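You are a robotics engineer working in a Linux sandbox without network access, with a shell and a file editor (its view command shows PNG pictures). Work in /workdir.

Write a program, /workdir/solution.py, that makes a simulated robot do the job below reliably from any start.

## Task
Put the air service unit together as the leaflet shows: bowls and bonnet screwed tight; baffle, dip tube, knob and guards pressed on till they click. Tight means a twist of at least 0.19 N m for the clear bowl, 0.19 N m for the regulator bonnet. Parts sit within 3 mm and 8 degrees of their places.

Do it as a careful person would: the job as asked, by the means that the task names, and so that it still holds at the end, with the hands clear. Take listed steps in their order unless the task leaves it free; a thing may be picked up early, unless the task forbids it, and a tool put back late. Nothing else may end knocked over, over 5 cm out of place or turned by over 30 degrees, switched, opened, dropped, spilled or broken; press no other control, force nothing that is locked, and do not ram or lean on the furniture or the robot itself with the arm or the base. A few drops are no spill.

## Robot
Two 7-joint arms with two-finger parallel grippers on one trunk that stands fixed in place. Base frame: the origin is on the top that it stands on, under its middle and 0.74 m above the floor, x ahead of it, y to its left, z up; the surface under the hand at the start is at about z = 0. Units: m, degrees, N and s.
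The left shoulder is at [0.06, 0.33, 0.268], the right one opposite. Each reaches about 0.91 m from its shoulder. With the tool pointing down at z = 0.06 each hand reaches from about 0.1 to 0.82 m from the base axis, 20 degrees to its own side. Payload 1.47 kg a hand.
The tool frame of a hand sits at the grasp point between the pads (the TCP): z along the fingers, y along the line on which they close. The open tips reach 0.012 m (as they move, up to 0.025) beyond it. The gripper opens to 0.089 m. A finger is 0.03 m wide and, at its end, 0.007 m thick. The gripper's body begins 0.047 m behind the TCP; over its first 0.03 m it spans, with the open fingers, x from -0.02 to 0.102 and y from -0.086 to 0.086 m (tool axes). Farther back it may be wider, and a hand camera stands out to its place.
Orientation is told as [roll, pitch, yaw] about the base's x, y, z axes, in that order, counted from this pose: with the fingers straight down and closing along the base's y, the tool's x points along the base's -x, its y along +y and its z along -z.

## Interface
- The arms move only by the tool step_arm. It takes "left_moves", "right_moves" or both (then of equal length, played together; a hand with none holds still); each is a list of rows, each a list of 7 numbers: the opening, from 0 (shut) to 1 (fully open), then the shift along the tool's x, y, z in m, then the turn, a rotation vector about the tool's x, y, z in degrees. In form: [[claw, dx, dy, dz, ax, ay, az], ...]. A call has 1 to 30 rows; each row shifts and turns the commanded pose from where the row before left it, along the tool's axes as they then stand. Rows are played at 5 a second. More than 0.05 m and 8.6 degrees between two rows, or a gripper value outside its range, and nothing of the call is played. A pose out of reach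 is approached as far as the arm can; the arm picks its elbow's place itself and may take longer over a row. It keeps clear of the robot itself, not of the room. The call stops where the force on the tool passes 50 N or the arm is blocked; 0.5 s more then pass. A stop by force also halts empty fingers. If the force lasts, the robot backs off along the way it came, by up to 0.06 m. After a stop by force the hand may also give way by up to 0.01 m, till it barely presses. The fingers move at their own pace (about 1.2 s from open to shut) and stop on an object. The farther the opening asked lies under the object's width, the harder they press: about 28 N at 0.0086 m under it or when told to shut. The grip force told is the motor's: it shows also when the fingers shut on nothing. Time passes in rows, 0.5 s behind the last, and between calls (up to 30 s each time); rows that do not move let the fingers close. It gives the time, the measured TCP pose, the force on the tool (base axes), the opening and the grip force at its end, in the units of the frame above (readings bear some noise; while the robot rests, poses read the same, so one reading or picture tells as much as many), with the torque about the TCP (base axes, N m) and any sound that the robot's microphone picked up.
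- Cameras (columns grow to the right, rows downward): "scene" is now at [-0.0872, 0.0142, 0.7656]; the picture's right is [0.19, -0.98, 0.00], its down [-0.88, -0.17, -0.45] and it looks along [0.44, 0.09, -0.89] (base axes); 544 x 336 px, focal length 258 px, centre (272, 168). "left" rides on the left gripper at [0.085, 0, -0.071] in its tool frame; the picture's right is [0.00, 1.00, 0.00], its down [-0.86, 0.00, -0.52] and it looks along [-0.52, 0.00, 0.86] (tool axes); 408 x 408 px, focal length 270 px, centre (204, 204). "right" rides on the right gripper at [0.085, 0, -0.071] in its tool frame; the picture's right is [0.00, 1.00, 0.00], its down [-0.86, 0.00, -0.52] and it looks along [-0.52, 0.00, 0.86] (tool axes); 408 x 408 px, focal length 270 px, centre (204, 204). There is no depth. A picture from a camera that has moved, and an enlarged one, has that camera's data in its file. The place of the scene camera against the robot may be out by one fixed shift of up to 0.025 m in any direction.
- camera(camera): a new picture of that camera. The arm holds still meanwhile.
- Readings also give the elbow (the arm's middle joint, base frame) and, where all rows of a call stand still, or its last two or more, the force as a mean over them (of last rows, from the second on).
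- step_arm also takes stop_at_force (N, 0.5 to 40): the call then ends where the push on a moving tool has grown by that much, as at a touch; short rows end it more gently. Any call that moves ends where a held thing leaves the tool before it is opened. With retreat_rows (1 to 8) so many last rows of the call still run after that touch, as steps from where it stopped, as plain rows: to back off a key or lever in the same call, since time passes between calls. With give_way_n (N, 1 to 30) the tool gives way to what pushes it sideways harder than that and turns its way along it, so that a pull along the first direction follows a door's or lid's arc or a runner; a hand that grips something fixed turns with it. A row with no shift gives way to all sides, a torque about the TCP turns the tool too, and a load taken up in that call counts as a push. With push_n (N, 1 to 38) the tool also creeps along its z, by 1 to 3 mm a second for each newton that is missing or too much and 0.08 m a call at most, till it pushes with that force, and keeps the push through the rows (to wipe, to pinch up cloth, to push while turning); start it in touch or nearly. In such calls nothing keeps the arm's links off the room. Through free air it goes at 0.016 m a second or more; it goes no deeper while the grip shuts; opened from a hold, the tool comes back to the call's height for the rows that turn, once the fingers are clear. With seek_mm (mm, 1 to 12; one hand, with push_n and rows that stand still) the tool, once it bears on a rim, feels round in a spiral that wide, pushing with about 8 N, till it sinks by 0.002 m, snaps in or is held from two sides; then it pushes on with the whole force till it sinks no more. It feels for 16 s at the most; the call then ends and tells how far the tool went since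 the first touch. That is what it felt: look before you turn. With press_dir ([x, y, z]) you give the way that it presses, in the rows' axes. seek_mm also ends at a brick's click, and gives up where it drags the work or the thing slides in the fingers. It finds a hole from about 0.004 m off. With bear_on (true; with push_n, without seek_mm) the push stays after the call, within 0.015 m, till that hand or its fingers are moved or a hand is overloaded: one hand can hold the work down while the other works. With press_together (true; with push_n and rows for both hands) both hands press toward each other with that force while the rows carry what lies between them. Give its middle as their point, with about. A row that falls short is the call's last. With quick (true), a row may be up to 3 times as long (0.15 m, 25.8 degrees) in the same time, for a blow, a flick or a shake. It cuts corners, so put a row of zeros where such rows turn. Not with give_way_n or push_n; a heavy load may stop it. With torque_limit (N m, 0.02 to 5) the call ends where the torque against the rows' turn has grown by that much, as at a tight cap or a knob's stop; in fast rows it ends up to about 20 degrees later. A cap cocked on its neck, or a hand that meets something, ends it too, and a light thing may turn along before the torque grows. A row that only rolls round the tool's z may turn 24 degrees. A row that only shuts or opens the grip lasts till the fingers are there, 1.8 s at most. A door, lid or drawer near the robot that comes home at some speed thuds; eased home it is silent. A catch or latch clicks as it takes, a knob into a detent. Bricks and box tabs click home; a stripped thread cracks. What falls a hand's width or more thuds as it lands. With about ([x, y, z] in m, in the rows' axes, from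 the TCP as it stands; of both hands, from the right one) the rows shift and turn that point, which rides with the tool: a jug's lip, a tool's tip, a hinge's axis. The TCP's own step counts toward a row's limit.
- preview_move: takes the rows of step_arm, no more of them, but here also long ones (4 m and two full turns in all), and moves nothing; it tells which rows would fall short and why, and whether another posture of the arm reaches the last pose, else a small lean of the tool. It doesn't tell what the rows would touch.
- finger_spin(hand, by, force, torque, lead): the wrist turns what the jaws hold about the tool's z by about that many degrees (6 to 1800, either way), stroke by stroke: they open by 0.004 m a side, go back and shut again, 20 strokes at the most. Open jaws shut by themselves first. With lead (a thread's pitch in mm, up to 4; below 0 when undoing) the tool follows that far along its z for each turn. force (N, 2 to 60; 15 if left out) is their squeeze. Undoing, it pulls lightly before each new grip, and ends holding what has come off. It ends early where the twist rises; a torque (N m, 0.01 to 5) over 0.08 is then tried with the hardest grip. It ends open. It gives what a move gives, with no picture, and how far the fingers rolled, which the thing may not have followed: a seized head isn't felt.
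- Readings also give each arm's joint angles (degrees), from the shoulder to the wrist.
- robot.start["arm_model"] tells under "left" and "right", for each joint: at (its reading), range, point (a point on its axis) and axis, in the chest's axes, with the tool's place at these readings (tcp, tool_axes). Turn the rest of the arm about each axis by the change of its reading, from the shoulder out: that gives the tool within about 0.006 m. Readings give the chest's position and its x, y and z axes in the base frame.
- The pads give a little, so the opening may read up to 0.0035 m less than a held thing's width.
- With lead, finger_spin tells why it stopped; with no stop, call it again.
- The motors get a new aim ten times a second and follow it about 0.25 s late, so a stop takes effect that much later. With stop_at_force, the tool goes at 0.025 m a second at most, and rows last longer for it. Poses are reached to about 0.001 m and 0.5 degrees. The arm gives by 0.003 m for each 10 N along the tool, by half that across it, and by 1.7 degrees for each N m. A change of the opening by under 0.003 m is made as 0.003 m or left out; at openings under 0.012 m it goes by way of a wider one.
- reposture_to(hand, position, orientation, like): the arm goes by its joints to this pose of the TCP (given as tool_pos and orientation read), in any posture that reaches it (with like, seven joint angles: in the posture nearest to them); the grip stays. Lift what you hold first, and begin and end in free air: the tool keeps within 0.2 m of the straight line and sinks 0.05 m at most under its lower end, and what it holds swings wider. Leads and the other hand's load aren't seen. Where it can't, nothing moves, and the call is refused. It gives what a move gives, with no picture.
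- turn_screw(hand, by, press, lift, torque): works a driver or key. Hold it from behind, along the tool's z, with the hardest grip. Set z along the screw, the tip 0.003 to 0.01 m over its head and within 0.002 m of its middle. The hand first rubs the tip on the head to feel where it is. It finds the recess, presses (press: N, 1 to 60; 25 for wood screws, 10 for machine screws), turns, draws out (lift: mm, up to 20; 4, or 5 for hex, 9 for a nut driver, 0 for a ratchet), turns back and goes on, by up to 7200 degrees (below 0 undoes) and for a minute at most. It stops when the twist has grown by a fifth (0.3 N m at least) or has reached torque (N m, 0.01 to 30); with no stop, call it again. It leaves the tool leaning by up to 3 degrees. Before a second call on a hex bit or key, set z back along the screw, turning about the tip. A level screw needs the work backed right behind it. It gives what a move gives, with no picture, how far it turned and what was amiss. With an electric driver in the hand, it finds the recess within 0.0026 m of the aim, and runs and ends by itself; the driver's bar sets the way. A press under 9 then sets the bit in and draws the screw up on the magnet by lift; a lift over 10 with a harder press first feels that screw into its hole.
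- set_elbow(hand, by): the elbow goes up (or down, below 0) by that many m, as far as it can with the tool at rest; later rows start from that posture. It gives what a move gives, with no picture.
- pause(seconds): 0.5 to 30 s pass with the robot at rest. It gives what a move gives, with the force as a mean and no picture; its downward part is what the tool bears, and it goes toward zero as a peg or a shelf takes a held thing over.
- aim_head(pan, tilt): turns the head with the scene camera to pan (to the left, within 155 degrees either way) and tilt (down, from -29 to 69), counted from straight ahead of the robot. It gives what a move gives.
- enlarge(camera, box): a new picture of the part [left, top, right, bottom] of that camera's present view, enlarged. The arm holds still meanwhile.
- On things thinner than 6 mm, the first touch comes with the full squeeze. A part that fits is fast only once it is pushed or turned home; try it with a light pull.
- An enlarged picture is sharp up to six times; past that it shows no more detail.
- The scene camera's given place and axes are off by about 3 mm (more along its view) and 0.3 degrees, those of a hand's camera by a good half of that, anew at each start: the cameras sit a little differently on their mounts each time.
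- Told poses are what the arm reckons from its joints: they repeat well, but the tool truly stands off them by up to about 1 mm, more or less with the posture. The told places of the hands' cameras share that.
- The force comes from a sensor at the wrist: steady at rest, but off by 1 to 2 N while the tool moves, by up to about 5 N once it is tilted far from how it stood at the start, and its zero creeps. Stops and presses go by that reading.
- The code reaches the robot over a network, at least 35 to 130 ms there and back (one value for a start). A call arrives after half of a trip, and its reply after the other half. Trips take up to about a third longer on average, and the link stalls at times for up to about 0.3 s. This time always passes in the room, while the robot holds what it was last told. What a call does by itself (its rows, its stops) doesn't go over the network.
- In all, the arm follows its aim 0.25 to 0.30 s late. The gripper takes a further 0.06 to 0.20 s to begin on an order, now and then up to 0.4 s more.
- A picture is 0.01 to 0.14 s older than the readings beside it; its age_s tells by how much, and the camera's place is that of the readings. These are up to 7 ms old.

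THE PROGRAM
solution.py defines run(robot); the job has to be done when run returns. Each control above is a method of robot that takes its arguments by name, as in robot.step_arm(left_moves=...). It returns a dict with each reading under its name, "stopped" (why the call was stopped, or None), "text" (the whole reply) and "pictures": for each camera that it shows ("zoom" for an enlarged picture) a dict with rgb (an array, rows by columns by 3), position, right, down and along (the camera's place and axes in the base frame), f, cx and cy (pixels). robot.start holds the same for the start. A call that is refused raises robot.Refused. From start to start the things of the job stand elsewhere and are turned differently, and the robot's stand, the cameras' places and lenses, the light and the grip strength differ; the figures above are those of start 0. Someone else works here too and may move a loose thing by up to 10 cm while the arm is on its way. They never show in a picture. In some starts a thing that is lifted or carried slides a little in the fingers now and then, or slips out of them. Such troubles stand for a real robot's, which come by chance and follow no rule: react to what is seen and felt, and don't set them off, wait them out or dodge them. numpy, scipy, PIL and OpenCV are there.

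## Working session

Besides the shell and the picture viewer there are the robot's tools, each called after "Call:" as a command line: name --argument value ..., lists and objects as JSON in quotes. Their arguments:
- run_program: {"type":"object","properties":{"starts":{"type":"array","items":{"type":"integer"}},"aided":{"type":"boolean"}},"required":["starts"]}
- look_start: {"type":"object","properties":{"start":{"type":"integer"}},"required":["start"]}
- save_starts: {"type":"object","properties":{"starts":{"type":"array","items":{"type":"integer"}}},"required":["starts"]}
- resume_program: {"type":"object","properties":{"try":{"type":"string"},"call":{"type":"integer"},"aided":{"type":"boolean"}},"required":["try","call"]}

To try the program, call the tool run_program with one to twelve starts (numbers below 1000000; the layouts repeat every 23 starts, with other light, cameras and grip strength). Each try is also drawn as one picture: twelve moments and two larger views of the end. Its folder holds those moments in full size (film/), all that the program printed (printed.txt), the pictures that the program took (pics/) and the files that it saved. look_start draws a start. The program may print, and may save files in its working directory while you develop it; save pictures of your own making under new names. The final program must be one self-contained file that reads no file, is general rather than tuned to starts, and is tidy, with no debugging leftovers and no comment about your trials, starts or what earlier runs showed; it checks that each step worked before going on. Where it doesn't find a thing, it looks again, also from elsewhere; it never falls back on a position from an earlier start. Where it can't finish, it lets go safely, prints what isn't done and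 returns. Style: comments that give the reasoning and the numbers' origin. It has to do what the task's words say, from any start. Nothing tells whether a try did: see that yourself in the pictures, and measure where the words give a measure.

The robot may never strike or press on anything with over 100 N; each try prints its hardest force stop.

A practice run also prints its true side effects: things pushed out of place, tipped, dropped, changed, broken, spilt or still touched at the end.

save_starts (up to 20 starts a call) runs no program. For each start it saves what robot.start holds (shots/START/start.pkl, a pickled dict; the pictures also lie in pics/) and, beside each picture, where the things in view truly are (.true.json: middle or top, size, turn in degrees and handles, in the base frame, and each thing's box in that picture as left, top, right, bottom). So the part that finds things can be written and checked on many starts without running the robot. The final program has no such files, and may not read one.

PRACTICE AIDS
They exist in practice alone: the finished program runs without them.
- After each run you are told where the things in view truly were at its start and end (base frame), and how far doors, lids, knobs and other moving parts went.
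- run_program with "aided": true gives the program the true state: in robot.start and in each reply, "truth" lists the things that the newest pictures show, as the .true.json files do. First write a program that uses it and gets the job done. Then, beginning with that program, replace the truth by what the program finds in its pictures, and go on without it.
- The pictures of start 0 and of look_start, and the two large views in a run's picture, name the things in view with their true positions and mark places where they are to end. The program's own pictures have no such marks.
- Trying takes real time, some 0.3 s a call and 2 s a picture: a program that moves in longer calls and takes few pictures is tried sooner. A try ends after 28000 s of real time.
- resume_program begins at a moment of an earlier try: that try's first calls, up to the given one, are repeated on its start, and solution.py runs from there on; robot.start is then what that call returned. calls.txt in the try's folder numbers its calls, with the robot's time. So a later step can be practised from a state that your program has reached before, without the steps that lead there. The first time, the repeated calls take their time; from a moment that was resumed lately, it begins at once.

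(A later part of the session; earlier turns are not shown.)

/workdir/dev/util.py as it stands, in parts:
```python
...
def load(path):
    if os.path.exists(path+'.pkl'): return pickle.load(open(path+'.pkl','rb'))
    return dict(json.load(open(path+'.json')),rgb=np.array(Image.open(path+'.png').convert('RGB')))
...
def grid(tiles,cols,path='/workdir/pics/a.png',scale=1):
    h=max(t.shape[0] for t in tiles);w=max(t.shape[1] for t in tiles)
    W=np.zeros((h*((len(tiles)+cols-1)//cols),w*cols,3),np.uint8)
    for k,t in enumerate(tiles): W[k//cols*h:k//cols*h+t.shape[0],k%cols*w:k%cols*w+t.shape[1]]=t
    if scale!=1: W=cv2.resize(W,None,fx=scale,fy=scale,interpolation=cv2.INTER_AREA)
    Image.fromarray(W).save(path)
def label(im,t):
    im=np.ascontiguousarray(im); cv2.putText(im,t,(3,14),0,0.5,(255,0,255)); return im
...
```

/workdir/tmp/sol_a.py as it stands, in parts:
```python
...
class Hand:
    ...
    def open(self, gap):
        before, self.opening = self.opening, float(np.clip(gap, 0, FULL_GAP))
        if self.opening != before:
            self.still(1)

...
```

Call:
run_program --starts '[0,5,7,8,10,12,13,14]' --aided true

```text
start 0: the program ran to its end; ended at 987 s after 622 calls; force stops 0; side effects: su bowl1 is still touched; picture: runs/027_start0/film.png
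truly, at the start (base frame, m): swirl ring middle [0.286, 0.38, 0.005], turned 99.0 degrees; poppet spring middle [0.278, 0.201, 0.008], turned -73.0 degrees; regulator diaphragm middle [0.434, -0.113, 0.01], turned 49.0 degrees; main spring middle [0.255, -0.09, 0.018], turned 69.0 degrees; spring button middle [0.274, 0.043, 0.006], turned -44.0 degrees; filter baffle middle [0.364, 0.392, 0.009], turned 163.0 degrees; clear bowl middle [0.235, 0.109, 0.022], turned -171.0 degrees; bowl guard middle [0.394, 0.494, 0.026], turned -119.0 degrees; clear bowl middle [0.101, 0.158, 0.022], turned 54.0 degrees; bowl guard middle [0.237, 0.297, 0.026], turned -9.0 degrees; regulator bonnet middle [0.582, -0.138, 0.021], turned -88.0 degrees; regulator knob middle [0.094, -0.085, 0.011], turned -171.0 degrees; dip tube middle [0.462, 0.136, 0.009], turned 97.0 degrees; leaflet middle [0.61, 0.165, 0.133], turned -90.0 degrees
truly, at the end (base frame, m): filter baffle middle [0.348, 0.228, 0.119], turned 118.0 degrees; clear bowl middle [0.348, 0.228, 0.106], turned 21.0 degrees; clear bowl middle [0.178, 0.06, 0.089], turned 41.0 degrees; bowl guard middle [0.228, 0.377, 0.026], turned 9.0 degrees; regulator bonnet middle [0.348, 0.14, 0.11], turned -35.0 degrees; regulator knob middle [0.348, 0.14, 0.145], turned -156.0 degrees; dip tube middle [0.348, 0.052, 0.096], turned -93.0 degrees
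#127 filter element: things are not where they seemed to be
#209 dip tube: the dip tube slipped out of the fingers
#391 bonnet: the bonnet slipped out of the fingers
#512 bowl: the bowl has slid in the fingers
#565 bowl: something is in the way of the bowl
#570 bowl: something is in the way of the bowl
#575 bowl: something is in the way of the bowl
#580 bowl: something is in the way of the bowl
#585 bowl: something is in the way of the bowl
#590 bowl: something is in the way of the bowl
#595 bowl: something is in the way of the bowl
#600 bowl: something is in the way of the bowl
#605 bowl: something is in the way of the bowl
#610 bowl: something is in the way of the bowl
#615 bowl: something is in the way of the bowl
#620 bowl: something is in the way of the bowl
#621 ENDED BY Trouble('gave up on the bowl')

start 5: the program ran to its end; ended at 893 s after 580 calls; force stops 0; side effects: none; picture: runs/027_start5/film.png
truly, at the start (base frame, m): swirl ring middle [0.209, -0.187, 0.005], turned -78.0 degrees; filter element middle [0.245, 0.372, 0.017], turned -37.0 degrees; regulator diaphragm middle [0.024, -0.232, 0.01], turned 82.0 degrees; main spring middle [0.385, -0.109, 0.018], turned 130.0 degrees; spring button middle [0.306, -0.324, 0.006], turned -58.0 degrees; filter baffle middle [0.372, -0.03, 0.009], turned -8.0 degrees; clear bowl middle [0.063, 0.211, 0.022], turned -115.0 degrees; bowl guard middle [0.369, 0.323, 0.026], turned -159.0 degrees; clear bowl middle [0.094, -0.048, 0.022], turned 103.0 degrees; bowl guard middle [0.199, 0.155, 0.026], turned 144.0 degrees; regulator knob middle [0.407, -0.168, 0.011], turned 171.0 degrees; dip tube middle [0.367, -0.251, 0.009], turned 40.0 degrees; leaflet middle [0.556,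 -0.091, 0.133], turned -88.0 degrees
truly, at the end (base frame, m): filter baffle middle [0.298, 0.078, 0.119], turned 18.0 degrees; clear bowl middle [0.063, 0.211, 0.022], turned -115.0 degrees; bowl guard middle [0.369, 0.323, 0.026], turned -159.0 degrees; clear bowl middle [0.094, -0.048, 0.022], turned 103.0 degrees; bowl guard middle [0.199, 0.155, 0.026], turned 144.0 degrees; regulator bonnet middle [0.298, -0.01, 0.11], turned -7.0 degrees; regulator knob middle [0.488, 0.229, 0.011], turned 84.0 degrees; dip tube middle [0.298, -0.098, 0.096], turned -180.0 degrees; leaflet middle [0.556, -0.091, 0.133], turned -88.0 degrees
#300 diaphragm: the fingers met something on the way to the diaphragm
#437 knob: things are not where they seemed to be
#492 knob: the knob does not go down
#512 knob: the right arm was stopped on its way
#523 knob: things are not where they seemed to be
#529 knob: things are not where they seemed to be
#532 knob: things are not where they seemed to be
#553 knob: the knob does not go down
#564 knob: things are not where they seemed to be
#569 knob: things are not where they seemed to be
#572 knob: things are not where they seemed to be
#575 knob: things are not where they seemed to be
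#579 knob: things are not where they seemed to be
#579 ENDED BY Trouble('gave up on the knob')

start 7: the program ran to its end; ended at 1346 s after 739 calls; force stops 0; side effects: none; picture: runs/027_start7/film.png
truly, at the start (base frame, m): swirl ring middle [0.404, 0.286, 0.005], turned -87.0 degrees; filter element middle [0.328, 0.35, 0.017], turned 159.0 degrees; poppet spring middle [0.486, 0.022, 0.008], turned 173.0 degrees; brass poppet middle [0.265, -0.108, 0.009], turned 124.0 degrees; regulator diaphragm middle [0.18, -0.335, 0.01], turned -176.0 degrees; main spring middle [0.178, -0.182, 0.018], turned 53.0 degrees; spring button middle [0.481, -0.036, 0.006], turned 5.0 degrees; filter baffle middle [0.264, 0.163, 0.009], turned -122.0 degrees; clear bowl middle [0.444, 0.18, 0.022], turned -15.0 degrees; bowl guard middle [0.247, 0.253, 0.026], turned -110.0 degrees; clear bowl middle [0.19, 0.006, 0.022], turned 167.0 degrees; bowl guard middle [0.182, 0.135, 0.026], turned -81.0 degrees; regulator bonnet middle [0.578, -0.3, 0.021], turned 50.0 degrees; regulator knob middle [0.37, -0.171, 0.011], turned 15.0 degrees; dip tube middle [0.401, -0.465, 0.009], turned -82.0 degrees; leaflet middle [0.627, 0.04, 0.133], turned -90.0 degrees
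truly, at the end (base frame, m): swirl ring middle [0.348, 0.128, 0.071], turned -132.0 degrees; filter baffle middle [0.348, 0.128, 0.119], turned -136.0 degrees; clear bowl middle [0.348, 0.128, 0.106], turned -77.0 degrees; bowl guard middle [0.348, 0.128, 0.088], turned 63.0 degrees; clear bowl middle [0.348, -0.048, 0.106], turned -79.0 degrees; bowl guard middle [0.348, -0.048, 0.088], turned 150.0 degrees; regulator bonnet middle [0.348, 0.04, 0.11], turned -32.0 degrees; regulator knob middle [0.348, 0.04, 0.145], turned 15.0 degrees; dip tube middle [0.348, -0.048, 0.096], turned 76.0 degrees
#268 diaphragm: the left arm finds no clear way
#268 diaphragm: the left arm finds no clear way
#277 diaphragm: the fingers met something on the way to the diaphragm
#285 diaphragm: the left arm finds no clear way
#293 diaphragm: the fingers met something on the way to the diaphragm
#610 guard: the left arm was stopped on its way

start 8: the program ran to its end; ended at 1122 s after 619 calls; force stops 0; side effects: none; picture: runs/027_start8/film.png
truly, at the start (base frame, m): swirl ring middle [0.215, 0.269, 0.005], turned 42.0 degrees; filter element middle [0.417, 0.085, 0.017], turned 66.0 degrees; poppet spring middle [0.267, -0.21, 0.008], turned 80.0 degrees; brass poppet middle [0.294, -0.383, 0.009], turned 147.0 degrees; regulator diaphragm middle [0.108, -0.13, 0.01], turned 19.0 degrees; main spring middle [0.329, -0.259, 0.018], turned -51.0 degrees; spring button middle [0.426, -0.277, 0.006], turned 139.0 degrees; filter baffle middle [0.465, 0.147, 0.009], turned 126.0 degrees; clear bowl middle [0.405, 0.36, 0.022], turned 180.0 degrees; bowl guard middle [0.368, 0.242, 0.026], turned 140.0 degrees; clear bowl middle [0.145, 0.006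, 0.022], turned 36.0 degrees; bowl guard middle [0.26, 0.401, 0.026], turned -65.0 degrees; regulator bonnet middle [0.425, -0.04, 0.021], turned -128.0 degrees; regulator knob middle [0.246, 0.002, 0.011], turned -116.0 degrees; dip tube middle [0.474, -0.343, 0.009], turned 102.0 degrees; leaflet middle [0.627, 0.04, 0.133], turned -90.0 degrees
truly, at the end (base frame, m):

start 10: the program ran to its end; ended at 252 s after 217 calls; force stops 0; side effects: none; picture: runs/027_start10/film.png
truly, at the start (base frame, m): swirl ring middle [0.265, -0.011, 0.005], turned -117.0 degrees; filter element middle [0.362, 0.288, 0.017], turned -45.0 degrees; regulator diaphragm middle [0.476, -0.195, 0.01], turned 109.0 degrees; main spring middle [0.105, -0.058, 0.018], turned 152.0 degrees; spring button middle [0.465, -0.273, 0.006], turned 156.0 degrees; filter baffle middle [0.229, 0.052, 0.009], turned 32.0 degrees; clear bowl middle [0.482, 0.367, 0.022], turned 25.0 degrees; bowl guard middle [0.44, 0.198, 0.026], turned 163.0 degrees; clear bowl middle [0.471, -0.039, 0.022], turned -48.0 degrees; bowl guard middle [0.247, 0.317, 0.026], turned 71.0 degrees; regulator bonnet middle [0.277, -0.222, 0.021], turned 91.0 degrees; regulator knob middle [0.37, -0.397, 0.011], turned 85.0 degrees; dip tube middle [0.389, -0.179, 0.009], turned 37.0 degrees; leaflet middle [0.627, 0.04, 0.133], turned -90.0 degrees
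truly, at the end (base frame, m): filter element middle [0.348, 0.128, 0.093], turned -90.0 degrees; regulator diaphragm middle [0.476, -0.195, 0.01], turned 109.0 degrees; main spring middle [0.105, -0.058, 0.018], turned 152.0 degrees; spring button middle [0.465, -0.273, 0.006], turned 156.0 degrees; filter baffle middle [0.348, 0.128, 0.119], turned 62.0 degrees; clear bowl middle [0.482, 0.367, 0.022], turned 25.0 degrees; bowl guard middle [0.44, 0.198, 0.026], turned 163.0 degrees; clear bowl middle [0.471, -0.039, 0.022], turned -48.0 degrees; bowl guard middle [0.247, 0.317, 0.026], turned 71.0 degrees; regulator bonnet middle [0.277, -0.222, 0.021], turned 91.0 degrees; regulator knob middle [0.37, -0.397, 0.011], turned 85.0 degrees; dip tube middle [0.348, -0.048, 0.096], turned -114.0 degrees; leaflet middle [0.627, 0.04, 0.133], turned -90.0 degrees
#95 swirl ring: the swirl ring is not where it was
#217 poppet spring: no way to take the poppet spring
#217 poppet spring: no way to take the poppet spring
#217 poppet spring: no way to take the poppet spring
#217 poppet spring: no way to take the poppet spring
#217 poppet spring: no way to take the poppet spring
#217 poppet spring: no way to take the poppet spring
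#217 poppet spring: no way to take the poppet spring
#217 poppet spring: no way to take the poppet spring
#217 poppet spring: no way to take the poppet spring
#217 poppet spring: no way to take the poppet spring
#217 poppet spring: no way to take the poppet spring
#217 poppet spring: no way to take the poppet spring
#217 ENDED BY Trouble('gave up on the poppet spring')

start 12: the program ran to its end; ended at 1374 s after 733 calls; force stops 0; side effects: none; picture: runs/027_start12/film.png
truly, at the start (base frame, m): filter element middle [0.185, 0.287, 0.017], turned -93.0 degrees; brass poppet middle [0.394, -0.116, 0.009], turned 60.0 degrees; regulator diaphragm middle [0.277, -0.291, 0.01], turned 42.0 degrees; main spring middle [0.216, -0.148, 0.018], turned 33.0 degrees; spring button middle [0.135, 0.13, 0.006], turned 100.0 degrees; filter baffle middle [0.269, 0.149, 0.009], turned 178.0 degrees; clear bowl middle [0.445, 0.304, 0.022], turned -173.0 degrees; bowl guard middle [0.483, 0.403, 0.026], turned -84.0 degrees; clear bowl middle [0.174, -0.238, 0.022], turned 63.0 degrees; bowl guard middle [0.468, 0.051, 0.026], turned -31.0 degrees; regulator bonnet middle [0.434, -0.241, 0.021], turned -131.0 degrees; regulator knob middle [0.185, -0.334, 0.011], turned 176.0 degrees; dip tube middle [0.233, -0.049, 0.009], turned -87.0 degrees; leaflet middle [0.627, 0.09, 0.133], turned -90.0 degrees
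truly, at the end (base frame, m): 
#105 swirl ring: the swirl ring is not where it was
#349 diaphragm: things are not where they seemed to be
#478 knob: things are not where they seemed to be
#478 knob: the left arm finds no clear way
#486 knob: things are not where they seemed to be
#487 knob: the left arm finds no clear way
#487 knob: the left arm finds no clear way
#487 knob: the left arm finds no clear way
#487 knob: the left arm finds no clear way

start 13: the program ran to its end; ended at 1140 s after 629 calls; force stops 0; side effects: none; picture: runs/027_start13/film.png
truly, at the start (base frame, m): swirl ring middle [0.437, 0.176, 0.005], turned 128.0 degrees; filter element middle [0.387, 0.338, 0.017], turned -38.0 degrees; brass poppet middle [0.196, 0.177, 0.009], turned -83.0 degrees; regulator diaphragm middle [0.246, 0.148, 0.01], turned -76.0 degrees; main spring middle [0.442, -0.014, 0.018], turned 43.0 degrees; spring button middle [0.342, -0.052, 0.006], turned 81.0 degrees; filter baffle middle [0.477, 0.296, 0.009], turned -10.0 degrees; clear bowl middle [0.343, 0.544, 0.022], turned -2.0 degrees; bowl guard middle [0.59, 0.532, 0.026], turned -121.0 degrees; clear bowl middle [0.223, 0.007, 0.022], turned 29.0 degrees; bowl guard middle [0.301, 0.421, 0.026], turned 77.0 degrees; regulator bonnet middle [0.523, -0.22, 0.021], turned 178.0 degrees; regulator knob middle [0.347, -0.277, 0.011], turned 85.0 degrees; dip tube middle [0.215, -0.125, 0.009], turned -137.0 degrees; leaflet middle [0.627, 0.14, 0.133], turned -90.0 degrees
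truly, at the end (base frame, m):

start 14: the program ran to its end; ended at 72 s after 92 calls; force stops 0; side effects: none; picture: runs/027_start14/film.png
truly, at the start (base frame, m): swirl ring middle [0.08, 0.202, 0.005], turned -178.0 degrees; filter element middle [0.264, 0.384, 0.017], turned 124.0 degrees; poppet spring middle [0.089, -0.546, 0.008], turned 18.0 degrees; brass poppet middle [0.423, -0.174, 0.009], turned 177.0 degrees; regulator diaphragm middle [0.233, -0.324, 0.01], turned -15.0 degrees; main spring middle [0.317, -0.338, 0.018], turned -2.0 degrees; spring button middle [0.316, -0.415, 0.006], turned -161.0 degrees; filter baffle middle [0.265, 0.091, 0.009], turned -6.0 degrees; clear bowl middle [0.149, -0.159, 0.022], turned -22.0 degrees; bowl guard middle [0.392, -0.009, 0.026], turned -83.0 degrees; clear bowl middle [0.145, -0.047, 0.022], turned 122.0 degrees; bowl guard middle [0.435, 0.237, 0.026], turned 172.0 degrees; regulator bonnet middle [0.32, -0.561, 0.021], turned 157.0 degrees; regulator knob middle [-0.005, -0.198, 0.011], turned -67.0 degrees; dip tube middle [0.414, -0.114, 0.009], turned 63.0 degrees; stroke adjuster middle [0.318, -0.795, 0.036], turned -90.0 degrees
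truly, at the end (base frame, m): swirl ring middle [0.08, 0.202, 0.005], turned -178.0 degrees; filter element middle [0.264, 0.384, 0.017], turned 124.0 degrees; brass poppet middle [0.423, -0.174, 0.009], turned 177.0 degrees; regulator diaphragm middle [0.233, -0.324, 0.01], turned -15.0 degrees; main spring middle [0.317, -0.338, 0.018], turned -2.0 degrees; spring button middle [0.316, -0.415, 0.006], turned -161.0 degrees; filter baffle middle [0.265, 0.091, 0.009], turned -6.0 degrees; clear bowl middle [0.149, -0.159, 0.022], turned -22.0 degrees; bowl guard middle [0.392, -0.009, 0.026], turned -83.0 degrees; clear bowl middle [0.145, -0.047, 0.022], turned 122.0 degrees; bowl guard middle [0.435, 0.237, 0.026], turned 172.0 degrees; regulator bonnet middle [0.32, -0.561, 0.021], turned 157.0 degrees; regulator knob middle [-0.005, -0.198, 0.011], turned -67.0 degrees; dip tube middle [0.414, -0.114, 0.009], turned 63.0 degrees; leaflet middle [0.577, -0.11, 0.133], turned -90.0 degrees
#92 swirl ring: no way to take the swirl ring
#92 swirl ring: no way to take the swirl ring
#92 swirl ring: no way to take the swirl ring
#92 swirl ring: no way to take the swirl ring
#92 swirl ring: no way to take the swirl ring
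#92 swirl ring: no way to take the swirl ring
#92 swirl ring: no way to take the swirl ring
#92 swirl ring: no way to take the swirl ring
#92 swirl ring: no way to take the swirl ring
#92 swirl ring: no way to take the swirl ring
#92 swirl ring: no way to take the swirl ring
#92 swirl ring: no way to take the swirl ring
#92 ENDED BY Trouble('gave up on the swirl ring')
```

```bash
cd /workdir && cat tmp/plan1.txt
```

```text
9 swirlri:L1.9(-30>-30)L0.6 baffle:R1.8 poppet spring:unseen diaphra:FAIL mainspr:L2.4 knob:R1.0(-30>-30)R0.6 bowl:R0.3(0>0)R1.0(-30>60)R0.1 27s
11 swirl ring:unseen filtere:L0.7(-30>-30)R0.1 baffle:unseen diptube:FAIL poppet spring:unseen poppet:unseen diaphra:R2.0(-30>-30)L0.2 16s
17 diptube:FAIL bowl:L0.6(-15>-15)R1.0(-30>60)R0.4 16s
Traceback (most recent call last):
  File "/workdir/tmp/t_plan.py", line 4, in <module>
    b=layout(n); P=Planner(b.room,b.hands); out=[]; t00=time.time()
  File "<string>", line 43, in layout
KeyError: 'stroke adjuster'
```

```bash
cd /workdir; awk -F'[# ]' '$2>=428' runs/027_start5/log.txt | cut -c1-250 | head -100
```

```text
#430    ~ finger_spin 652.3000 [0.2977, -0.0097, 0.1329] F [0.4, 0.3, -0.4] gap 0.0521 the twist at the wrist rose to the torque asked for ['fingers rolled: 1073.0', 'strokes: 8', 'stopped: the twist at the wrist rose to the torque asked for']
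#430 spun 1073.0000 [297.7, -9.7, 132.9] [0.3, -0.3, -112.2]
#433 sits bonnet [0.02, -0.23, -2.03] 0.9106 TRUE [0.2195, -0.1667] z[72.0, 148.0] tilt 0
#433 plan knob right 0.0469 0 None [0.0, 0.0, 28.78] 38.0000 [25.22, -6.49, 0.0, 143.86, 0.01, 42.63, -34.79]
#437 second look [0.4075, -0.1665, 0.011] 0.0220 0.8895 0.0000 knob [0.4074, -0.1671, 0.022] [0.0, 0.0, -1.0]
#437 !! knob: things are not where they seemed to be
#437 plan knob right 1.5102 -30 60 [-4.25, 0.0, 12.35] 38.0000 [40.46, 3.01, 0.0, 133.81, -31.06, 61.02, -44.94]
#440 second look [0.4074, -0.1671, 0.011] 0.0220 0.8620 0.0000 knob [0.4072, -0.1664, 0.022] [0.0, 0.0, -1.0]
#441 measure knob [-0.196, 0.868, 0.0] 0.0000 0.8207 [407.18, -166.2, 22.0]
#443 measure knob [-0.3454, 0.0853, 0.0] 0.0000 0.7710 [406.83, -166.12, 22.0]
#445 gripped knob 38.1000 38.0000 23.0 [-0.3798, 0.0979, -0.0706] [0.6, 1.2, 0.2]
#448 in hand knob 905 1.0248 0.6904 0.0000 38.1000 TRUE [-1.5, -0.2, 1.1] tilt 0/180
#453    ~ step_arm 685.2000 [0.3483, -0.3697, 0.0305] F [0.2, -1.6, 0.8] gap 0.0381 row 19 (right hand): FORCE []
#453 put down knob [-0.05, -0.2, 1.46] [0.2, -1.6, 0.8] TRUE [-1.7, -0.4, 0.0] tilt 90/90
#455 plan knob right 1.6158 -30 60 [-18.43, 0.0, 24.53] 38.0000 [18.45, -18.37, 0.0, 156.41, -34.15, 57.52, -48.67]
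#459 second look [0.3484, -0.3502, 0.019] 0.0220 0.6856 0.0000 knob [0.3528, -0.3577, 0.019] [-0.0142, 0.9999, 0.0]
#460 measure knob [4.23, 1.48, 0.0] 0.1965 0.7568 [352.55, -359.72, 19.0]
#462 measure knob [-0.0786, -0.0752, 0.0] 1.3232 0.6869 [352.47, -359.79, 19.0]
#464 gripped knob 37.3000 38.0000 27.1 [-0.8328, 0.0715, -0.1299] [1.0, 1.2, -0.4]
#467 in hand knob 856 1.0835 0.4999 0.0000 37.3000 TRUE [-1.3, 0.2, 1.1] tilt 90/90
#472    ~ step_arm 715.1000 [0.3545, -0.3401, 0.0301] F [0.7, -1.7, 0.8] gap 0.0373 row 19 (right hand): FORCE []
#472 put down knob [0.21, 0.21, 1.79] [0.7, -1.7, 0.8] TRUE [-1.5, -0.6, 1.0] tilt 179/0
#474 plan knob right 0.2848 0 None [0.0, 0.0, 28.78] 38.0000 [0.07, -26.54, 0.0, 161.67, 0.01, 44.87, -104.94]
#477 second look [0.3486, -0.3297, 0.011] 0.0220 0.8347 0.0000 knob [0.3484, -0.3298, 0.0] [0.0, 0.0, 1.0]
#478 measure knob [-0.4236, 0.0881, 0.0] 0.0000 0.5261 [348.2, -329.66, 0.0]
#480 measure knob [0.3, -1.35, 0.0] 0.0000 0.5541 [348.5, -331.01, 0.0]
#482 gripped knob 38.1000 38.0000 23.0 [-0.0962, -0.4909, -0.9833] [0.6, 0.3, -0.4]
#485 in hand knob 952 0.9465 0.3532 0.0000 38.1000 TRUE [1.3, -0.2, -0.1] tilt 180/0
#487 in hand knob 952 0.8770 0.3947 0.0000 38.1000 TRUE [1.3, -1.0, -0.5] tilt 180/0
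#489    ~ step_arm 738.5000 [0.298, -0.0099, 0.1761] F [0.6, -0.1, 0.1] gap 0.0381 row 10 (right hand): FORCE []
#489 lowered knob [-0.21, 0.18, 12.06] [0.6, -0.1, 0.1] [-0.01, 0.13, 0.01]
#490 eased [0.19, 0.68, 12.06] [0.2, -1.7, 8.4] [0.0, 0.0, -30.1]
#491    ~ step_arm 757.7000 [0.2991, -0.0121, 0.1761] F [2.4, -0.1, 8.4] gap 0.0381  ['the right tool went since the first touch: [0.0007, -0.0028, 0.0]']
#491 sought [0.89, -2.02, 12.06] [2.4, -0.1, 8.4] [0.4, -0.2, -30.9]
#492 !! knob: the knob does not go down
#498    ~ step_arm 771.4000 [0.3483, -0.27, 0.0278] F [0.9, 0.1, -0.2] gap 0.0381 row 19 (right hand): FORCE []
#498 put down knob [-0.2525, 0.4276, 0.009] [0.9, 0.1, -0.2] TRUE [1.9, -0.1, 0.0] tilt 180/0
#500 plan knob right 0.1436 0 None [0.0, 0.0, 28.78] 38.0000 [11.87, -25.17, 0.0, 160.67, 0.01, 44.5, -108.15]
#503 second look [0.348, -0.2696, 0.011] 0.0220 0.8415 0.0000 knob [0.3478, -0.2683, 0.0] [0.0, 0.0, 1.0]
#504 measure knob [-0.6173, 0.9471, 0.0] 0.0000 0.5065 [347.39, -268.65, 0.0]
#506 measure knob [0.62, -1.2, 0.0] 0.0000 0.5111 [348.01, -269.84, 0.0]
#508 gripped knob 38.1000 38.0000 22.0 [-0.3118, 0.5421, -0.1833] [0.8, 0.5, -0.2]
#511 in hand knob 1199 0.9571 0.3663 0.0000 38.1000 TRUE [2.0, -0.4, -0.3] tilt 180/0
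#512    ~ reposture_to 787.4000 [0.3548, -0.1408, 0.1654] F [1.5, 0.0, 0.2] gap 0.0289 stopped (right hand): the held thing left the tool; the commanded pose is now the measured one ['heard: thud']
#512 !! knob: the right arm was stopped on its way
#517 identify [0.275, -0.222, 0.01] 0.0263 0.9191 0.0000 knob [0.276, -0.2214, 0.0] [0.0, 0.0, 1.0]
#517 plan knob left 0.1202 0 None [0.0, 0.0, 28.78] 38.0000 [68.6, 29.64, 0.0, 95.05, -0.0, 55.32, -6.4]
#523 second look [0.276, -0.2214, 0.011] 0.0220 0.8623 0.0000 knob [0.2768, -0.2215, 0.022] [0.0, 0.0, -1.0]
#523 !! knob: things are not where they seemed to be
#523 plan knob right 1.4597 -30 60 [-4.25, 0.0, 12.35] 38.0000 [17.81, -8.68, 0.0, 145.02, 9.22, 72.67, 12.77]
#529 second look [0.2768, -0.2215, 0.011] 0.0220 0.8061 0.0000 knob [0.2757, -0.2212, 0.019] [0.9998, 0.0183, 0.0]
#529 !! knob: things are not where they seemed to be
#529 plan knob right 2.4460 -30 60 [-18.43, 0.0, 24.53] 38.0000 [17.4, -5.5, 0.0, 141.55, 8.46, 73.11, 11.77]
#532 second look [0.2867, -0.221, 0.019] 0.0220 0.8200 0.0000 knob [0.2767, -0.2213, 0.0] [0.0, 0.0, 1.0]
#532 !! knob: things are not where they seemed to be
#532 plan knob left 0.1201 0 None [0.0, 0.0, 28.78] 38.0000 [68.54, 29.68, 0.0, 94.99, -0.0, 55.34, -36.46]
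#537 second look [0.2767, -0.2213, 0.011] 0.0220 0.8145 0.0000 knob [0.2776, -0.221, 0.0] [0.0, 0.0, 1.0]
#538 measure knob [0.2875, -0.0536, 0.0] 0.0000 0.5131 [276.96, -221.34, 0.0]
#540 measure knob [0.098, 0.6924, 0.0] 0.0000 0.4803 [277.06, -220.64, 0.0]
#542 gripped knob 38.1000 38.0000 27.3 [-0.0595, 0.1448, -0.3833] [0.2, 0.0, -0.2]
#545 in hand knob 1164 0.9198 0.3616 0.0000 38.1000 TRUE [0.9, 0.5, 0.0] tilt 180/0
#548 in hand knob 1164 0.8987 0.3527 0.0000 38.1000 TRUE [0.4, 0.3, -0.7] tilt 180/0
#550    ~ step_arm 836.8000 [0.2981, -0.0102, 0.1766] F [0.0, 0.5, 0.0] gap 0.0381 row 11 (left hand): FORCE []
#550 lowered knob [-0.14, -0.32, 12.21] [0.0, 0.5, 0.0] [-0.01, 0.0, 0.0]
#551 eased [0.26, -1.02, 12.21] [-0.5, 0.9, 8.1] [0.0, -0.2, 59.8]
#552    ~ step_arm 855.9000 [0.3018, -0.0099, 0.1766] F [-0.8, 2.1, 6.5] gap 0.0381  ['the left tool went since the first touch: [0.0034, 0.0008, 0.0]']
#552 sought [3.56, -0.02, 12.21] [-0.8, 2.1, 6.5] [0.2, -0.1, 58.9]
#553 !! knob: the knob does not go down
#559    ~ step_arm 871.1000 [0.489, 0.2301, 0.0284] F [0.3, 0.5, -0.1] gap 0.0381 row 20 (left hand): FORCE []
#559 put down knob [0.9004, -0.135, 0.0075] [0.3, 0.5, -0.1] TRUE [1.3, 0.3, 0.0] tilt 180/0
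#561 plan knob left 0.0137 0 None [0.0, 0.0, 28.78] 38.0000 [13.13, 3.51, 0.0, 132.34, -0.0, 44.16, -106.86]
#564 second look [0.4889, 0.23, 0.011] 0.0220 0.8560 0.0000 knob [0.4886, 0.2296, 0.022] [0.0, 0.0, -1.0]
#564 !! knob: things are not where they seemed to be
#564 plan knob left 1.4778 60 -30 [0.62, 0.0, 13.53] 38.0000 [-12.68, 24.96, 0.0, 115.7, 50.68, 82.44, -145.5]
#568 identify [0.5026, 0.29, 0.01] 0.0341 0 0.5114 None None None
#569 second look [0.4886, 0.2296, 0.011] 0.0220 0.9145 0.0000 knob [0.4889, 0.2291, 0.0] [0.0, 0.0, 1.0]
#569 !! knob: things are not where they seemed to be
#569 plan knob left 0.0861 0 None [0.0, 0.0, 28.78] 38.0000 [13.24, 3.54, 0.0, 132.3, -0.0, 44.17, -136.75]
#572 second look [0.4889, 0.2291, 0.011] 0.0220 0.8960 0.0000 knob [0.4886, 0.2296, 0.022] [0.0, 0.0, -1.0]
#572 !! knob: things are not where they seemed to be
#572 plan knob left 1.5270 -30 60 [-4.25, 0.0, 12.35] 38.0000 [23.53, -0.96, 0.0, 141.69, -48.85, 38.17, -72.44]
#575 second look [0.4886, 0.2296, 0.011] 0.0220 0.8175 0.0000 knob [0.4883, 0.2296, 0.0] [0.0, 0.0, 1.0]
#575 !! knob: things are not where they seemed to be
#575 plan knob left 0.0813 0 None [0.0, 0.0, 28.78] 38.0000 [13.19, 3.42, 0.0, 132.45, -0.0, 44.14, -31.81]
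#579 second look [0.4883, 0.2296, 0.011] 0.0220 0.8866 0.0000 knob [0.4886, 0.2295, 0.022] [0.0, 0.0, -1.0]
#579 !! knob: things are not where they seemed to be
#579 Traceback (most recent call last):
<run_path>.Trouble: gave up on the knob
#579 !! ENDED BY Trouble('gave up on the knob')
```

```bash
cd /workdir && cat dev/vb.py; cat > tmp/v.py <<'E'
import sys; exec(open('/workdir/dev/util.py').read()); import numpy as np, cv2
t=[label(pickle.load(open('/workdir/runs/'+a+'.pkl','rb'))['told']['rgb'].copy(),a[-12:]) for a in sys.argv[2:]]
t=[cv2.resize(x,(300,300),interpolation=cv2.INTER_AREA) for x in t]
grid(t,int(sys.argv[1]))
E
cp tmp/v.py dev/vraw.py; python3 dev/vraw.py 5 027_start5/b{437,440,459,477,503,523,529,564,569,579}
```

```text
exec(open('/workdir/solution.py').read()); exec(open('/workdir/dev/util.py').read())
tiles=[]
for a in sys.argv[1:]:
    d=pickle.load(open('/workdir/runs/'+a+'.pkl','rb')); im=d['told']['rgb'].copy()
    if 'blob' in d:
        for key,col in (('free',(255,255,0)),('blob',(255,0,255))):
            m=np.unpackbits(d[key])[:im.shape[0]*im.shape[1]].reshape(im.shape[:2])
            cs,_=cv2.findContours(m,cv2.RETR_LIST,cv2.CHAIN_APPROX_NONE); cv2.drawContours(im,cs,-1,col,1)
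    tiles.append(label(im,a))
grid(tiles,4,scale=0.8)
```

View /workdir/pics/a.png

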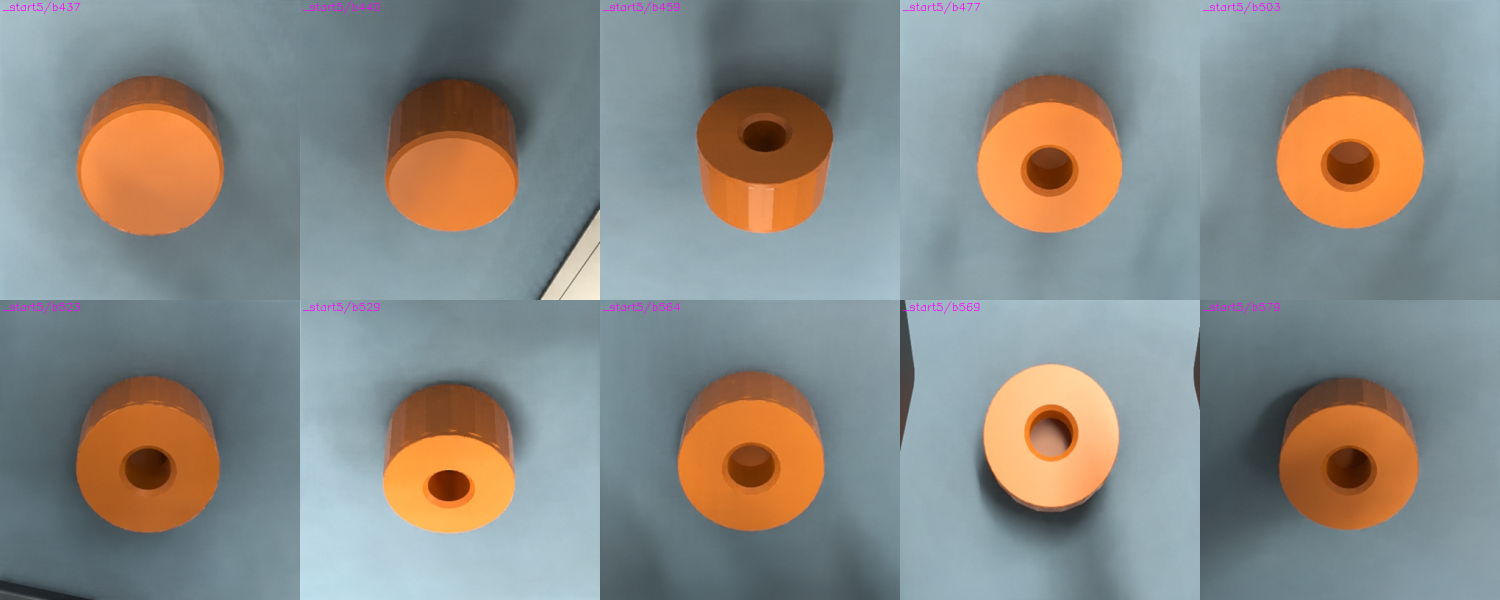

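```bash
cd /workdir && L=""; for k in "spring button" "swirl ring" "diaphragm" "poppet " "baffle"; do L="$L $(grep -H "second look.* $k" runs/02[67]_start*/log.txt | grep -v "poppet spring" | sed -E 's#runs/([^/]*)/log.txt:\#([0-9]+) .*#\1 \2#' | head -40 | shuf -n 3 --random-source=solution.py | while read r n; do printf "%s/b%03d " $r $n; done)"; done; python3 dev/vraw.py 6 $L; grep -h "second look" runs/02[67]_start*/log.txt | awk '{print $8, $9, $10, $11}' | sort -n | head -20
```

```text
0.6856 0.0000 knob [0.3528,
0.7222 0.0000 poppet [0.3936,
0.7507 0.3307 guard [0.356,
0.7679 0.0000 bowl [0.3516,
0.7752 0.0000 bowl [0.4201,
0.7863 0.1442 bowl [0.4196,
0.7920 0.0000 bonnet [0.4585,
0.7921 0.0000 bowl [0.1954,
0.7949 0.0000 bowl [0.3368,
0.7968 0.0000 bowl [0.2377,
0.7985 0.0000 swirl ring
0.8061 0.0000 knob [0.2757,
0.8123 0.1419 bowl [0.279,
0.8145 0.0000 knob [0.2776,
0.8175 0.0000 knob [0.4883,
0.8186 0.0000 swirl ring
0.8200 0.0000 knob [0.2767,
0.8261 0.0000 bowl [0.2009,
0.8347 0.0000 knob [0.3484,
0.8369 0.0743 bowl [0.4287,
```

View /workdir/pics/a.png

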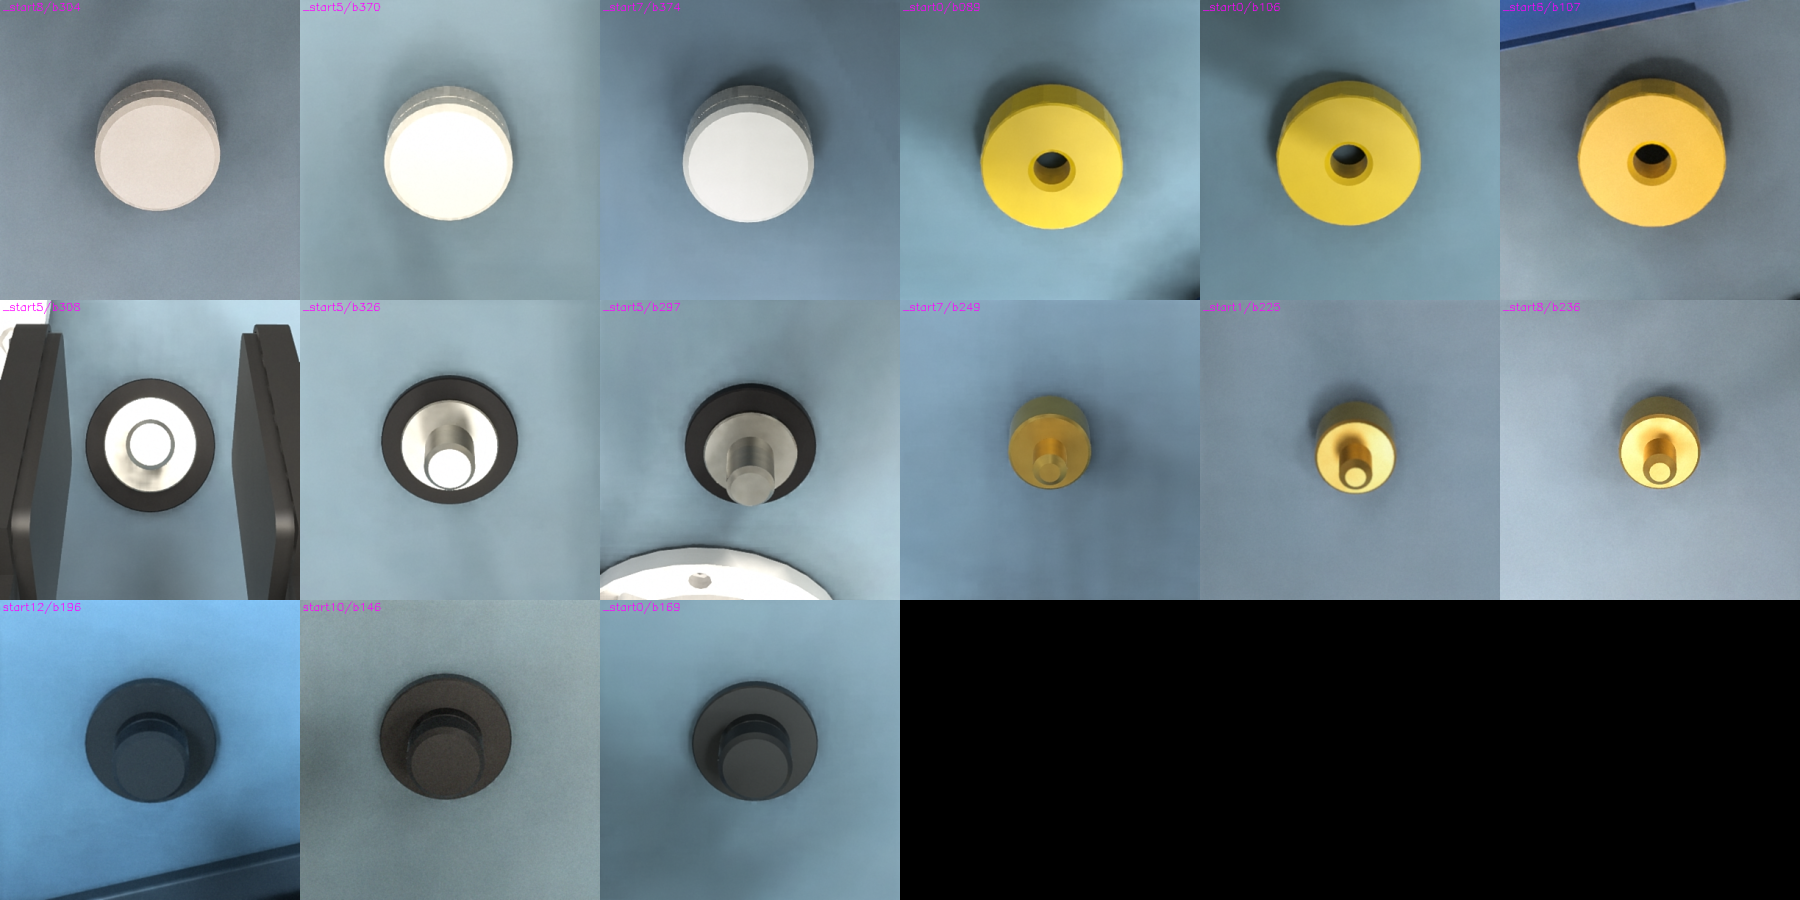

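```bash
cd /workdir && awk -F'[# ]' '$2>=470 && $2<=571' runs/027_start0/log.txt | grep -vE "identify|measure" | cut -c1-220 | head -60; ls runs/027_start0/k5*
```

```text
#470 press 14 [0.177, -0.3294, 0.5066] [-1.4, 0.5, 13.9] [0.3, 0.3, -179.8] 0.0000
#471 press 18 [0.177, -0.4294, 0.4066] [-2.9, 1.5, 17.9] [0.2, 0.3, -179.8] 0.0000
#472    ~ step_arm 679.6000 [0.3483, 0.1398, 0.1806] F [-2.8, 1.9, 23.0] gap 0.0000  ['heard: snap']
#472 press 22 [-0.023, -0.3294, -0.4934] [-2.8, 1.9, 23.0] [0.3, 0.2, -179.8] 0.0000
#475 sits knob [0.72, -0.09, 1.51] 0.9091 TRUE [-0.323, -0.1294] z[134.0, 156.0] tilt 0
#475 plan bowl right 1.0896 -30 60 [-38.43, 0.0, 36.39] 44.0000 [76.56, 4.64, 0.0, 134.49, -47.68, 38.53, -75.34]
#481 second look [0.2386, 0.1093, 0.022] 0.0542 0.8123 0.1419 bowl [0.279, 0.1162, 0.022] [-0.9874, -0.1585, 0.0]
#486 gripped bowl 43.9000 44.0000 22.7 [0.3198, 0.3942, 0.4005] [1.0, 1.4, 0.6]
#489 in hand bowl 215 0.9067 0.6799 0.0000 43.9000 TRUE [0.3, -1.1, -0.6] tilt 90/90
#494    ~ step_arm 714.1000 [0.2093, -0.0257, 0.0502] F [-0.2, -2.7, 0.0] gap 0.0439 row 21 (right hand): FORCE []
#494 put down bowl [-0.32, 0.12, -1.03] [-0.2, -2.7, 0.0] TRUE [1.3, 0.2, -0.4] tilt 0/0
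#496 plan bowl right 0.0847 0 None [0.0, 0.0, 76.14] 44.0000 [66.07, -20.75, 0.0, 148.39, 0.0, 52.37, -98.9]
#500 second look [0.1981, -0.0194, 0.0495] 0.0542 0.9121 0.0000 bowl [0.1981, -0.0185, 0.0] [0.0, 0.0, 1.0]
#505 gripped bowl 43.7000 44.0000 27.3 [0.1491, 0.2526, -0.4416] [-0.2, -0.3, 0.4]
#508 in hand bowl 255 0.9418 0.5125 0.0000 43.7000 TRUE [0.1, -0.8, 0.0] tilt 0/0
#511 in hand bowl 255 0.4770 0.9444 -3.0315 43.2000 TRUE [0.2, -0.1, 3.3] tilt 0/0
#512 slid bowl
#512 !! bowl: the bowl has slid in the fingers
#517    ~ step_arm 746.8000 [0.198, 0.0606, 0.0816] F [-0.2, 0.2, 0.5] gap 0.0432 row 17 (right hand): FORCE []
#517 put down bowl [-0.43, 0.03, 5.75] [-0.2, 0.2, 0.5] TRUE [0.1, -0.6, 5.4] tilt 0/0
#519 plan bowl right 0.0187 0 None [0.0, 0.0, 76.14] 44.0000 [70.56, -5.97, 0.0, 134.38, -0.0, 51.59, -109.41]
#522 second look [0.1981, 0.0606, 0.0495] 0.0542 0.9218 0.0000 bowl [0.1985, 0.0607, 0.0] [0.0, 0.0, 1.0]
#527 gripped bowl 43.2000 44.0000 19.7 [-0.3634, -0.6543, -0.1416] [-0.2, -0.1, 0.4]
#530 in hand bowl 264 0.8952 0.5608 0.0000 43.2000 TRUE [0.4, -0.6, 0.1] tilt 0/0
#532 in hand bowl 264 0.8901 0.5108 0.0000 43.2000 TRUE [0.5, 0.0, 0.5] tilt 0/0
#535    ~ step_arm 773.5000 [0.3475, 0.2286, 0.1385] F [-0.6, -0.4, 0.9] gap 0.0432 row 12 (right hand): FORCE []
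#535 lowered bowl [-0.5513, -0.3943, 0.3537] [-0.6, -0.4, 0.9] [0.01, -0.06, -0.01]
#539 sits bowl [-0.5806, -0.4996, -0.0592] 0.9467 TRUE [-0.37, -1.18] z[62.0, 161.0] tilt 0
#543    ~ finger_spin 861.7000 [0.348, 0.2285, 0.1333] F [-0.2, 0.0, 0.1] gap 0.0647 the twist at the wrist rose to the torque asked for ['fingers rolled: 1058.0', 'strokes: 8', 'stopped: the twist at the wrist rose to t
#543 spun 1058.0000 [348.0, 228.5, 133.3] [0.0, 0.1, -90.4]
#546 sits bowl [0.4408, 0.5388, 0.8345] 0.8784 TRUE [-0.37, -1.18] z[56.0, 155.0] tilt 0
#546 plan bowl left 1.4095 15 15 [-26.48, 0.0, 7.01] 44.0000 [91.75, -40.63, 0.0, 167.54, -9.42, 65.73, 149.63]
#552 second look [0.1015, 0.1585, 0.022] 0.0542 0.9317 0.0000 bowl [0.0709, 0.118, 0.022] [0.5923, 0.8057, 0.0]
#557 gripped bowl 43.9000 44.0000 22.4 [-0.0723, -0.8676, 0.6725] [0.0, 0.5, 0.1]
#560 in hand bowl 97 0.1728 0.3177 7.9832 43.7000 TRUE [-15.3, -0.1, 28.4] tilt 141/90
#561 slid bowl
#564    ~ step_arm 896.0000 [0.1656, 0.0575, 0.0859] F [-0.8, 0.3, -0.3] gap 0.0437 row 10 (left hand): FORCE []
#565 !! bowl: something is in the way of the bowl
#569    ~ step_arm 903.8000 [0.1653, 0.0372, 0.0854] F [-0.6, 0.1, -0.6] gap 0.0437 row 10 (left hand): FORCE []
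#570 !! bowl: something is in the way of the bowl
runs/027_start0/k506.jpg
runs/027_start0/k508.jpg
runs/027_start0/k511.jpg
runs/027_start0/k528.jpg
runs/027_start0/k530.jpg
runs/027_start0/k532.jpg
runs/027_start0/k558.jpg
runs/027_start0/k560.jpg
```

```bash
cd /workdir && for s in 7 12 5; do echo "== $s"; grep -E -B4 "!!.*(clear way|met something|was stopped)" runs/027_start$s/log.txt | grep -vE "identify" | cut -c1-260; done; grep -E "poppet spring" runs/027_start10/log.txt | head -4
```

```text
== 7
#262 lowered poppet [0.1, -0.69, 8.32] [-0.5, 0.4, 0.1] [0.09, -0.08, 0.0]
#263 eased [0.1042, -0.1928, -0.4793] [-1.0, 1.9, 8.3] [-0.2, -0.2, 45.2]
#267 sits poppet [-0.7205, -0.2676, 0.7599] 0.7770 TRUE [-0.7639, -0.1609] z[71.0, 89.0] tilt 0
#267 plan diaphragm left 1.6319 0 None [0.0, 0.0, 32.66] 14.0000 [60.31, 52.97, 35.0, 62.87, -28.76, 72.1, -42.28]
#268 !! diaphragm: the left arm finds no clear way
#268 plan diaphragm left 2.6319 0 None [0.0, 0.0, 32.66] 14.0000 [60.31, 52.97, 35.0, 62.87, -28.76, 72.1, -42.28]
#268 !! diaphragm: the left arm finds no clear way
#268 plan diaphragm left 3.6319 0 None [0.0, 0.0, 32.66] 14.0000 [60.31, 52.97, 35.0, 62.87, -28.76, 72.1, -42.28]
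#274 second look [0.1797, -0.3346, 0.0095] 0.0221 0.9804 0.0000 diaphragm [0.1808, -0.3339, 0.0] [0.0, 0.0, 1.0]
#275 measure diaphragm [1.0086, 0.8016, 0.0] 0.0000 0.9394 [180.69, -333.79, 0.0]
#276    ~ step_arm 362.6000 [0.1792, -0.3346, 0.1184] F [-0.8, -0.2, -0.2] gap 0.0280  ["left hand out of reach, approached as far as the arm can: row 2 (row 2: the arm would meet the robot's body; short by 0.005 m and 0.0 degrees)"]
#277 !! diaphragm: the fingers met something on the way to the diaphragm
#284 plan diaphragm left 4.6500 0 None [0.0, 0.0, 32.66] 14.0000 [60.23, 52.93, 35.0, 62.95, -28.75, 72.07, -42.32]
#285 !! diaphragm: the left arm finds no clear way
#285 plan diaphragm left 5.6500 0 None [0.0, 0.0, 32.66] 14.0000 [60.23, 52.93, 35.0, 62.95, -28.75, 72.07, -42.32]
#290 second look [0.1802, -0.3343, 0.0095] 0.0221 0.9787 0.0000 diaphragm [0.1789, -0.3347, 0.0] [0.0, 0.0, 1.0]
#291 measure diaphragm [-1.08, -0.15, 0.0] 0.0000 0.9372 [179.13, -334.49, 0.0]
#292    ~ step_arm 414.8000 [0.1803, -0.3338, 0.1183] F [-0.4, -0.2, 0.3] gap 0.0280  ["left hand out of reach, approached as far as the arm can: row 2 (row 2: the arm would meet the robot's body; short by 0.005 m and 0.0 degrees)"]
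#293 !! diaphragm: the fingers met something on the way to the diaphragm
--
#604 measure guard [-0.6674, 0.1484, 0.0] 0.1583 0.8324 [213.12, 249.73, 25.6]
#606 gripped guard 51.2000 51.2000 23.8 [-0.1797, 0.5643, -0.0987] [-1.3, 0.3, 0.6]
#609 in hand guard 1996 0.8203 0.6485 0.0000 51.2000 TRUE [1.5, -0.2, -1.5] tilt 90/90
#610    ~ reposture_to 1146.5000 [0.3541, 0.322, 0.1165] F [-1.6, 0.1, 0.6] gap 0.0420 stopped (left hand): the held thing left the tool; the commanded pose is now the measured one []
#610 !! guard: the left arm was stopped on its way
== 12
#478 second look [0.185, -0.3331, 0.011] 0.0220 0.8475 0.0000 knob [0.1851, -0.3335, 0.022] [0.0, 0.0, -1.0]
#478 !! knob: things are not where they seemed to be
#478 plan knob right 2.0698 -30 60 [-4.25, 0.0, 12.35] 38.0000 [-15.77, -34.89, 0.0, 166.01, 7.22, 78.21, 10.91]
#478 !! knob: the left arm finds no clear way
--
#486 second look [0.1851, -0.3335, 0.011] 0.0220 0.9306 0.0215 knob [0.1851, -0.3337, 0.0] [0.0, 0.0, 1.0]
#486 !! knob: things are not where they seemed to be
#486 plan knob left 2.1053 0 None [0.0, 0.0, 28.78] 38.0000 [79.31, 48.07, 0.0, 64.36, -0.0, 67.56, -55.68]
#487 !! knob: the left arm finds no clear way
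#487 plan knob left 2.1737 0 None [0.0, 0.0, 28.78] 38.0000 [79.31, 48.08, 0.0, 64.36, -0.0, 67.56, 124.32]
#487 !! knob: the left arm finds no clear way
#487 plan knob left 2.3526 0 None [0.0, 0.0, 28.78] 38.0000 [79.31, 48.07, 0.0, 64.37, -0.0, 67.56, 34.32]
#487 !! knob: the left arm finds no clear way
#487 plan knob left 3.1053 0 None [0.0, 0.0, 28.78] 38.0000 [79.31, 48.07, 0.0, 64.36, -0.0, 67.56, -55.68]
#487 !! knob: the left arm finds no clear way
== 5
#291 plan diaphragm right 3.9205 -30 -30 [19.25, 0.0, 33.69] 14.0000 [82.54, -50.15, 35.0, 168.03, 16.17, 87.0, -25.42]
#297 second look [0.0233, -0.2308, 0.0095] 0.0221 0.9792 0.0000 diaphragm [0.0246, -0.2316, 0.0] [0.0, 0.0, 1.0]
#298 measure diaphragm [1.39, -1.0, 0.0] 0.0000 0.8620 [24.67, -231.76, -0.0]
#299    ~ step_arm 386.4000 [0.0243, -0.2304, 0.108] F [1.0, 0.8, -0.7] gap 0.0284  ["right hand out of reach, approached as far as the arm can: row 6 (row 6: the arm would meet the robot's body; short by 0.005 m and 0.0 degrees)"]
#300 !! diaphragm: the fingers met something on the way to the diaphragm
--
#506 measure knob [0.62, -1.2, 0.0] 0.0000 0.5111 [348.01, -269.84, 0.0]
#508 gripped knob 38.1000 38.0000 22.0 [-0.3118, 0.5421, -0.1833] [0.8, 0.5, -0.2]
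#511 in hand knob 1199 0.9571 0.3663 0.0000 38.1000 TRUE [2.0, -0.4, -0.3] tilt 180/0
#512    ~ reposture_to 787.4000 [0.3548, -0.1408, 0.1654] F [1.5, 0.0, 0.2] gap 0.0289 stopped (right hand): the held thing left the tool; the commanded pose is now the measured one ['heard: thud']
#512 !! knob: the right arm was stopped on its way
#74 identify [0.1394, -0.2937, 0.01] 0.0137 0.9572 0.0000 poppet spring [0.1379, -0.2937, 0.0] [0.0, 0.0, 1.0]
#217 !! poppet spring: no way to take the poppet spring
#217 !! poppet spring: no way to take the poppet spring
#217 !! poppet spring: no way to take the poppet spring
```

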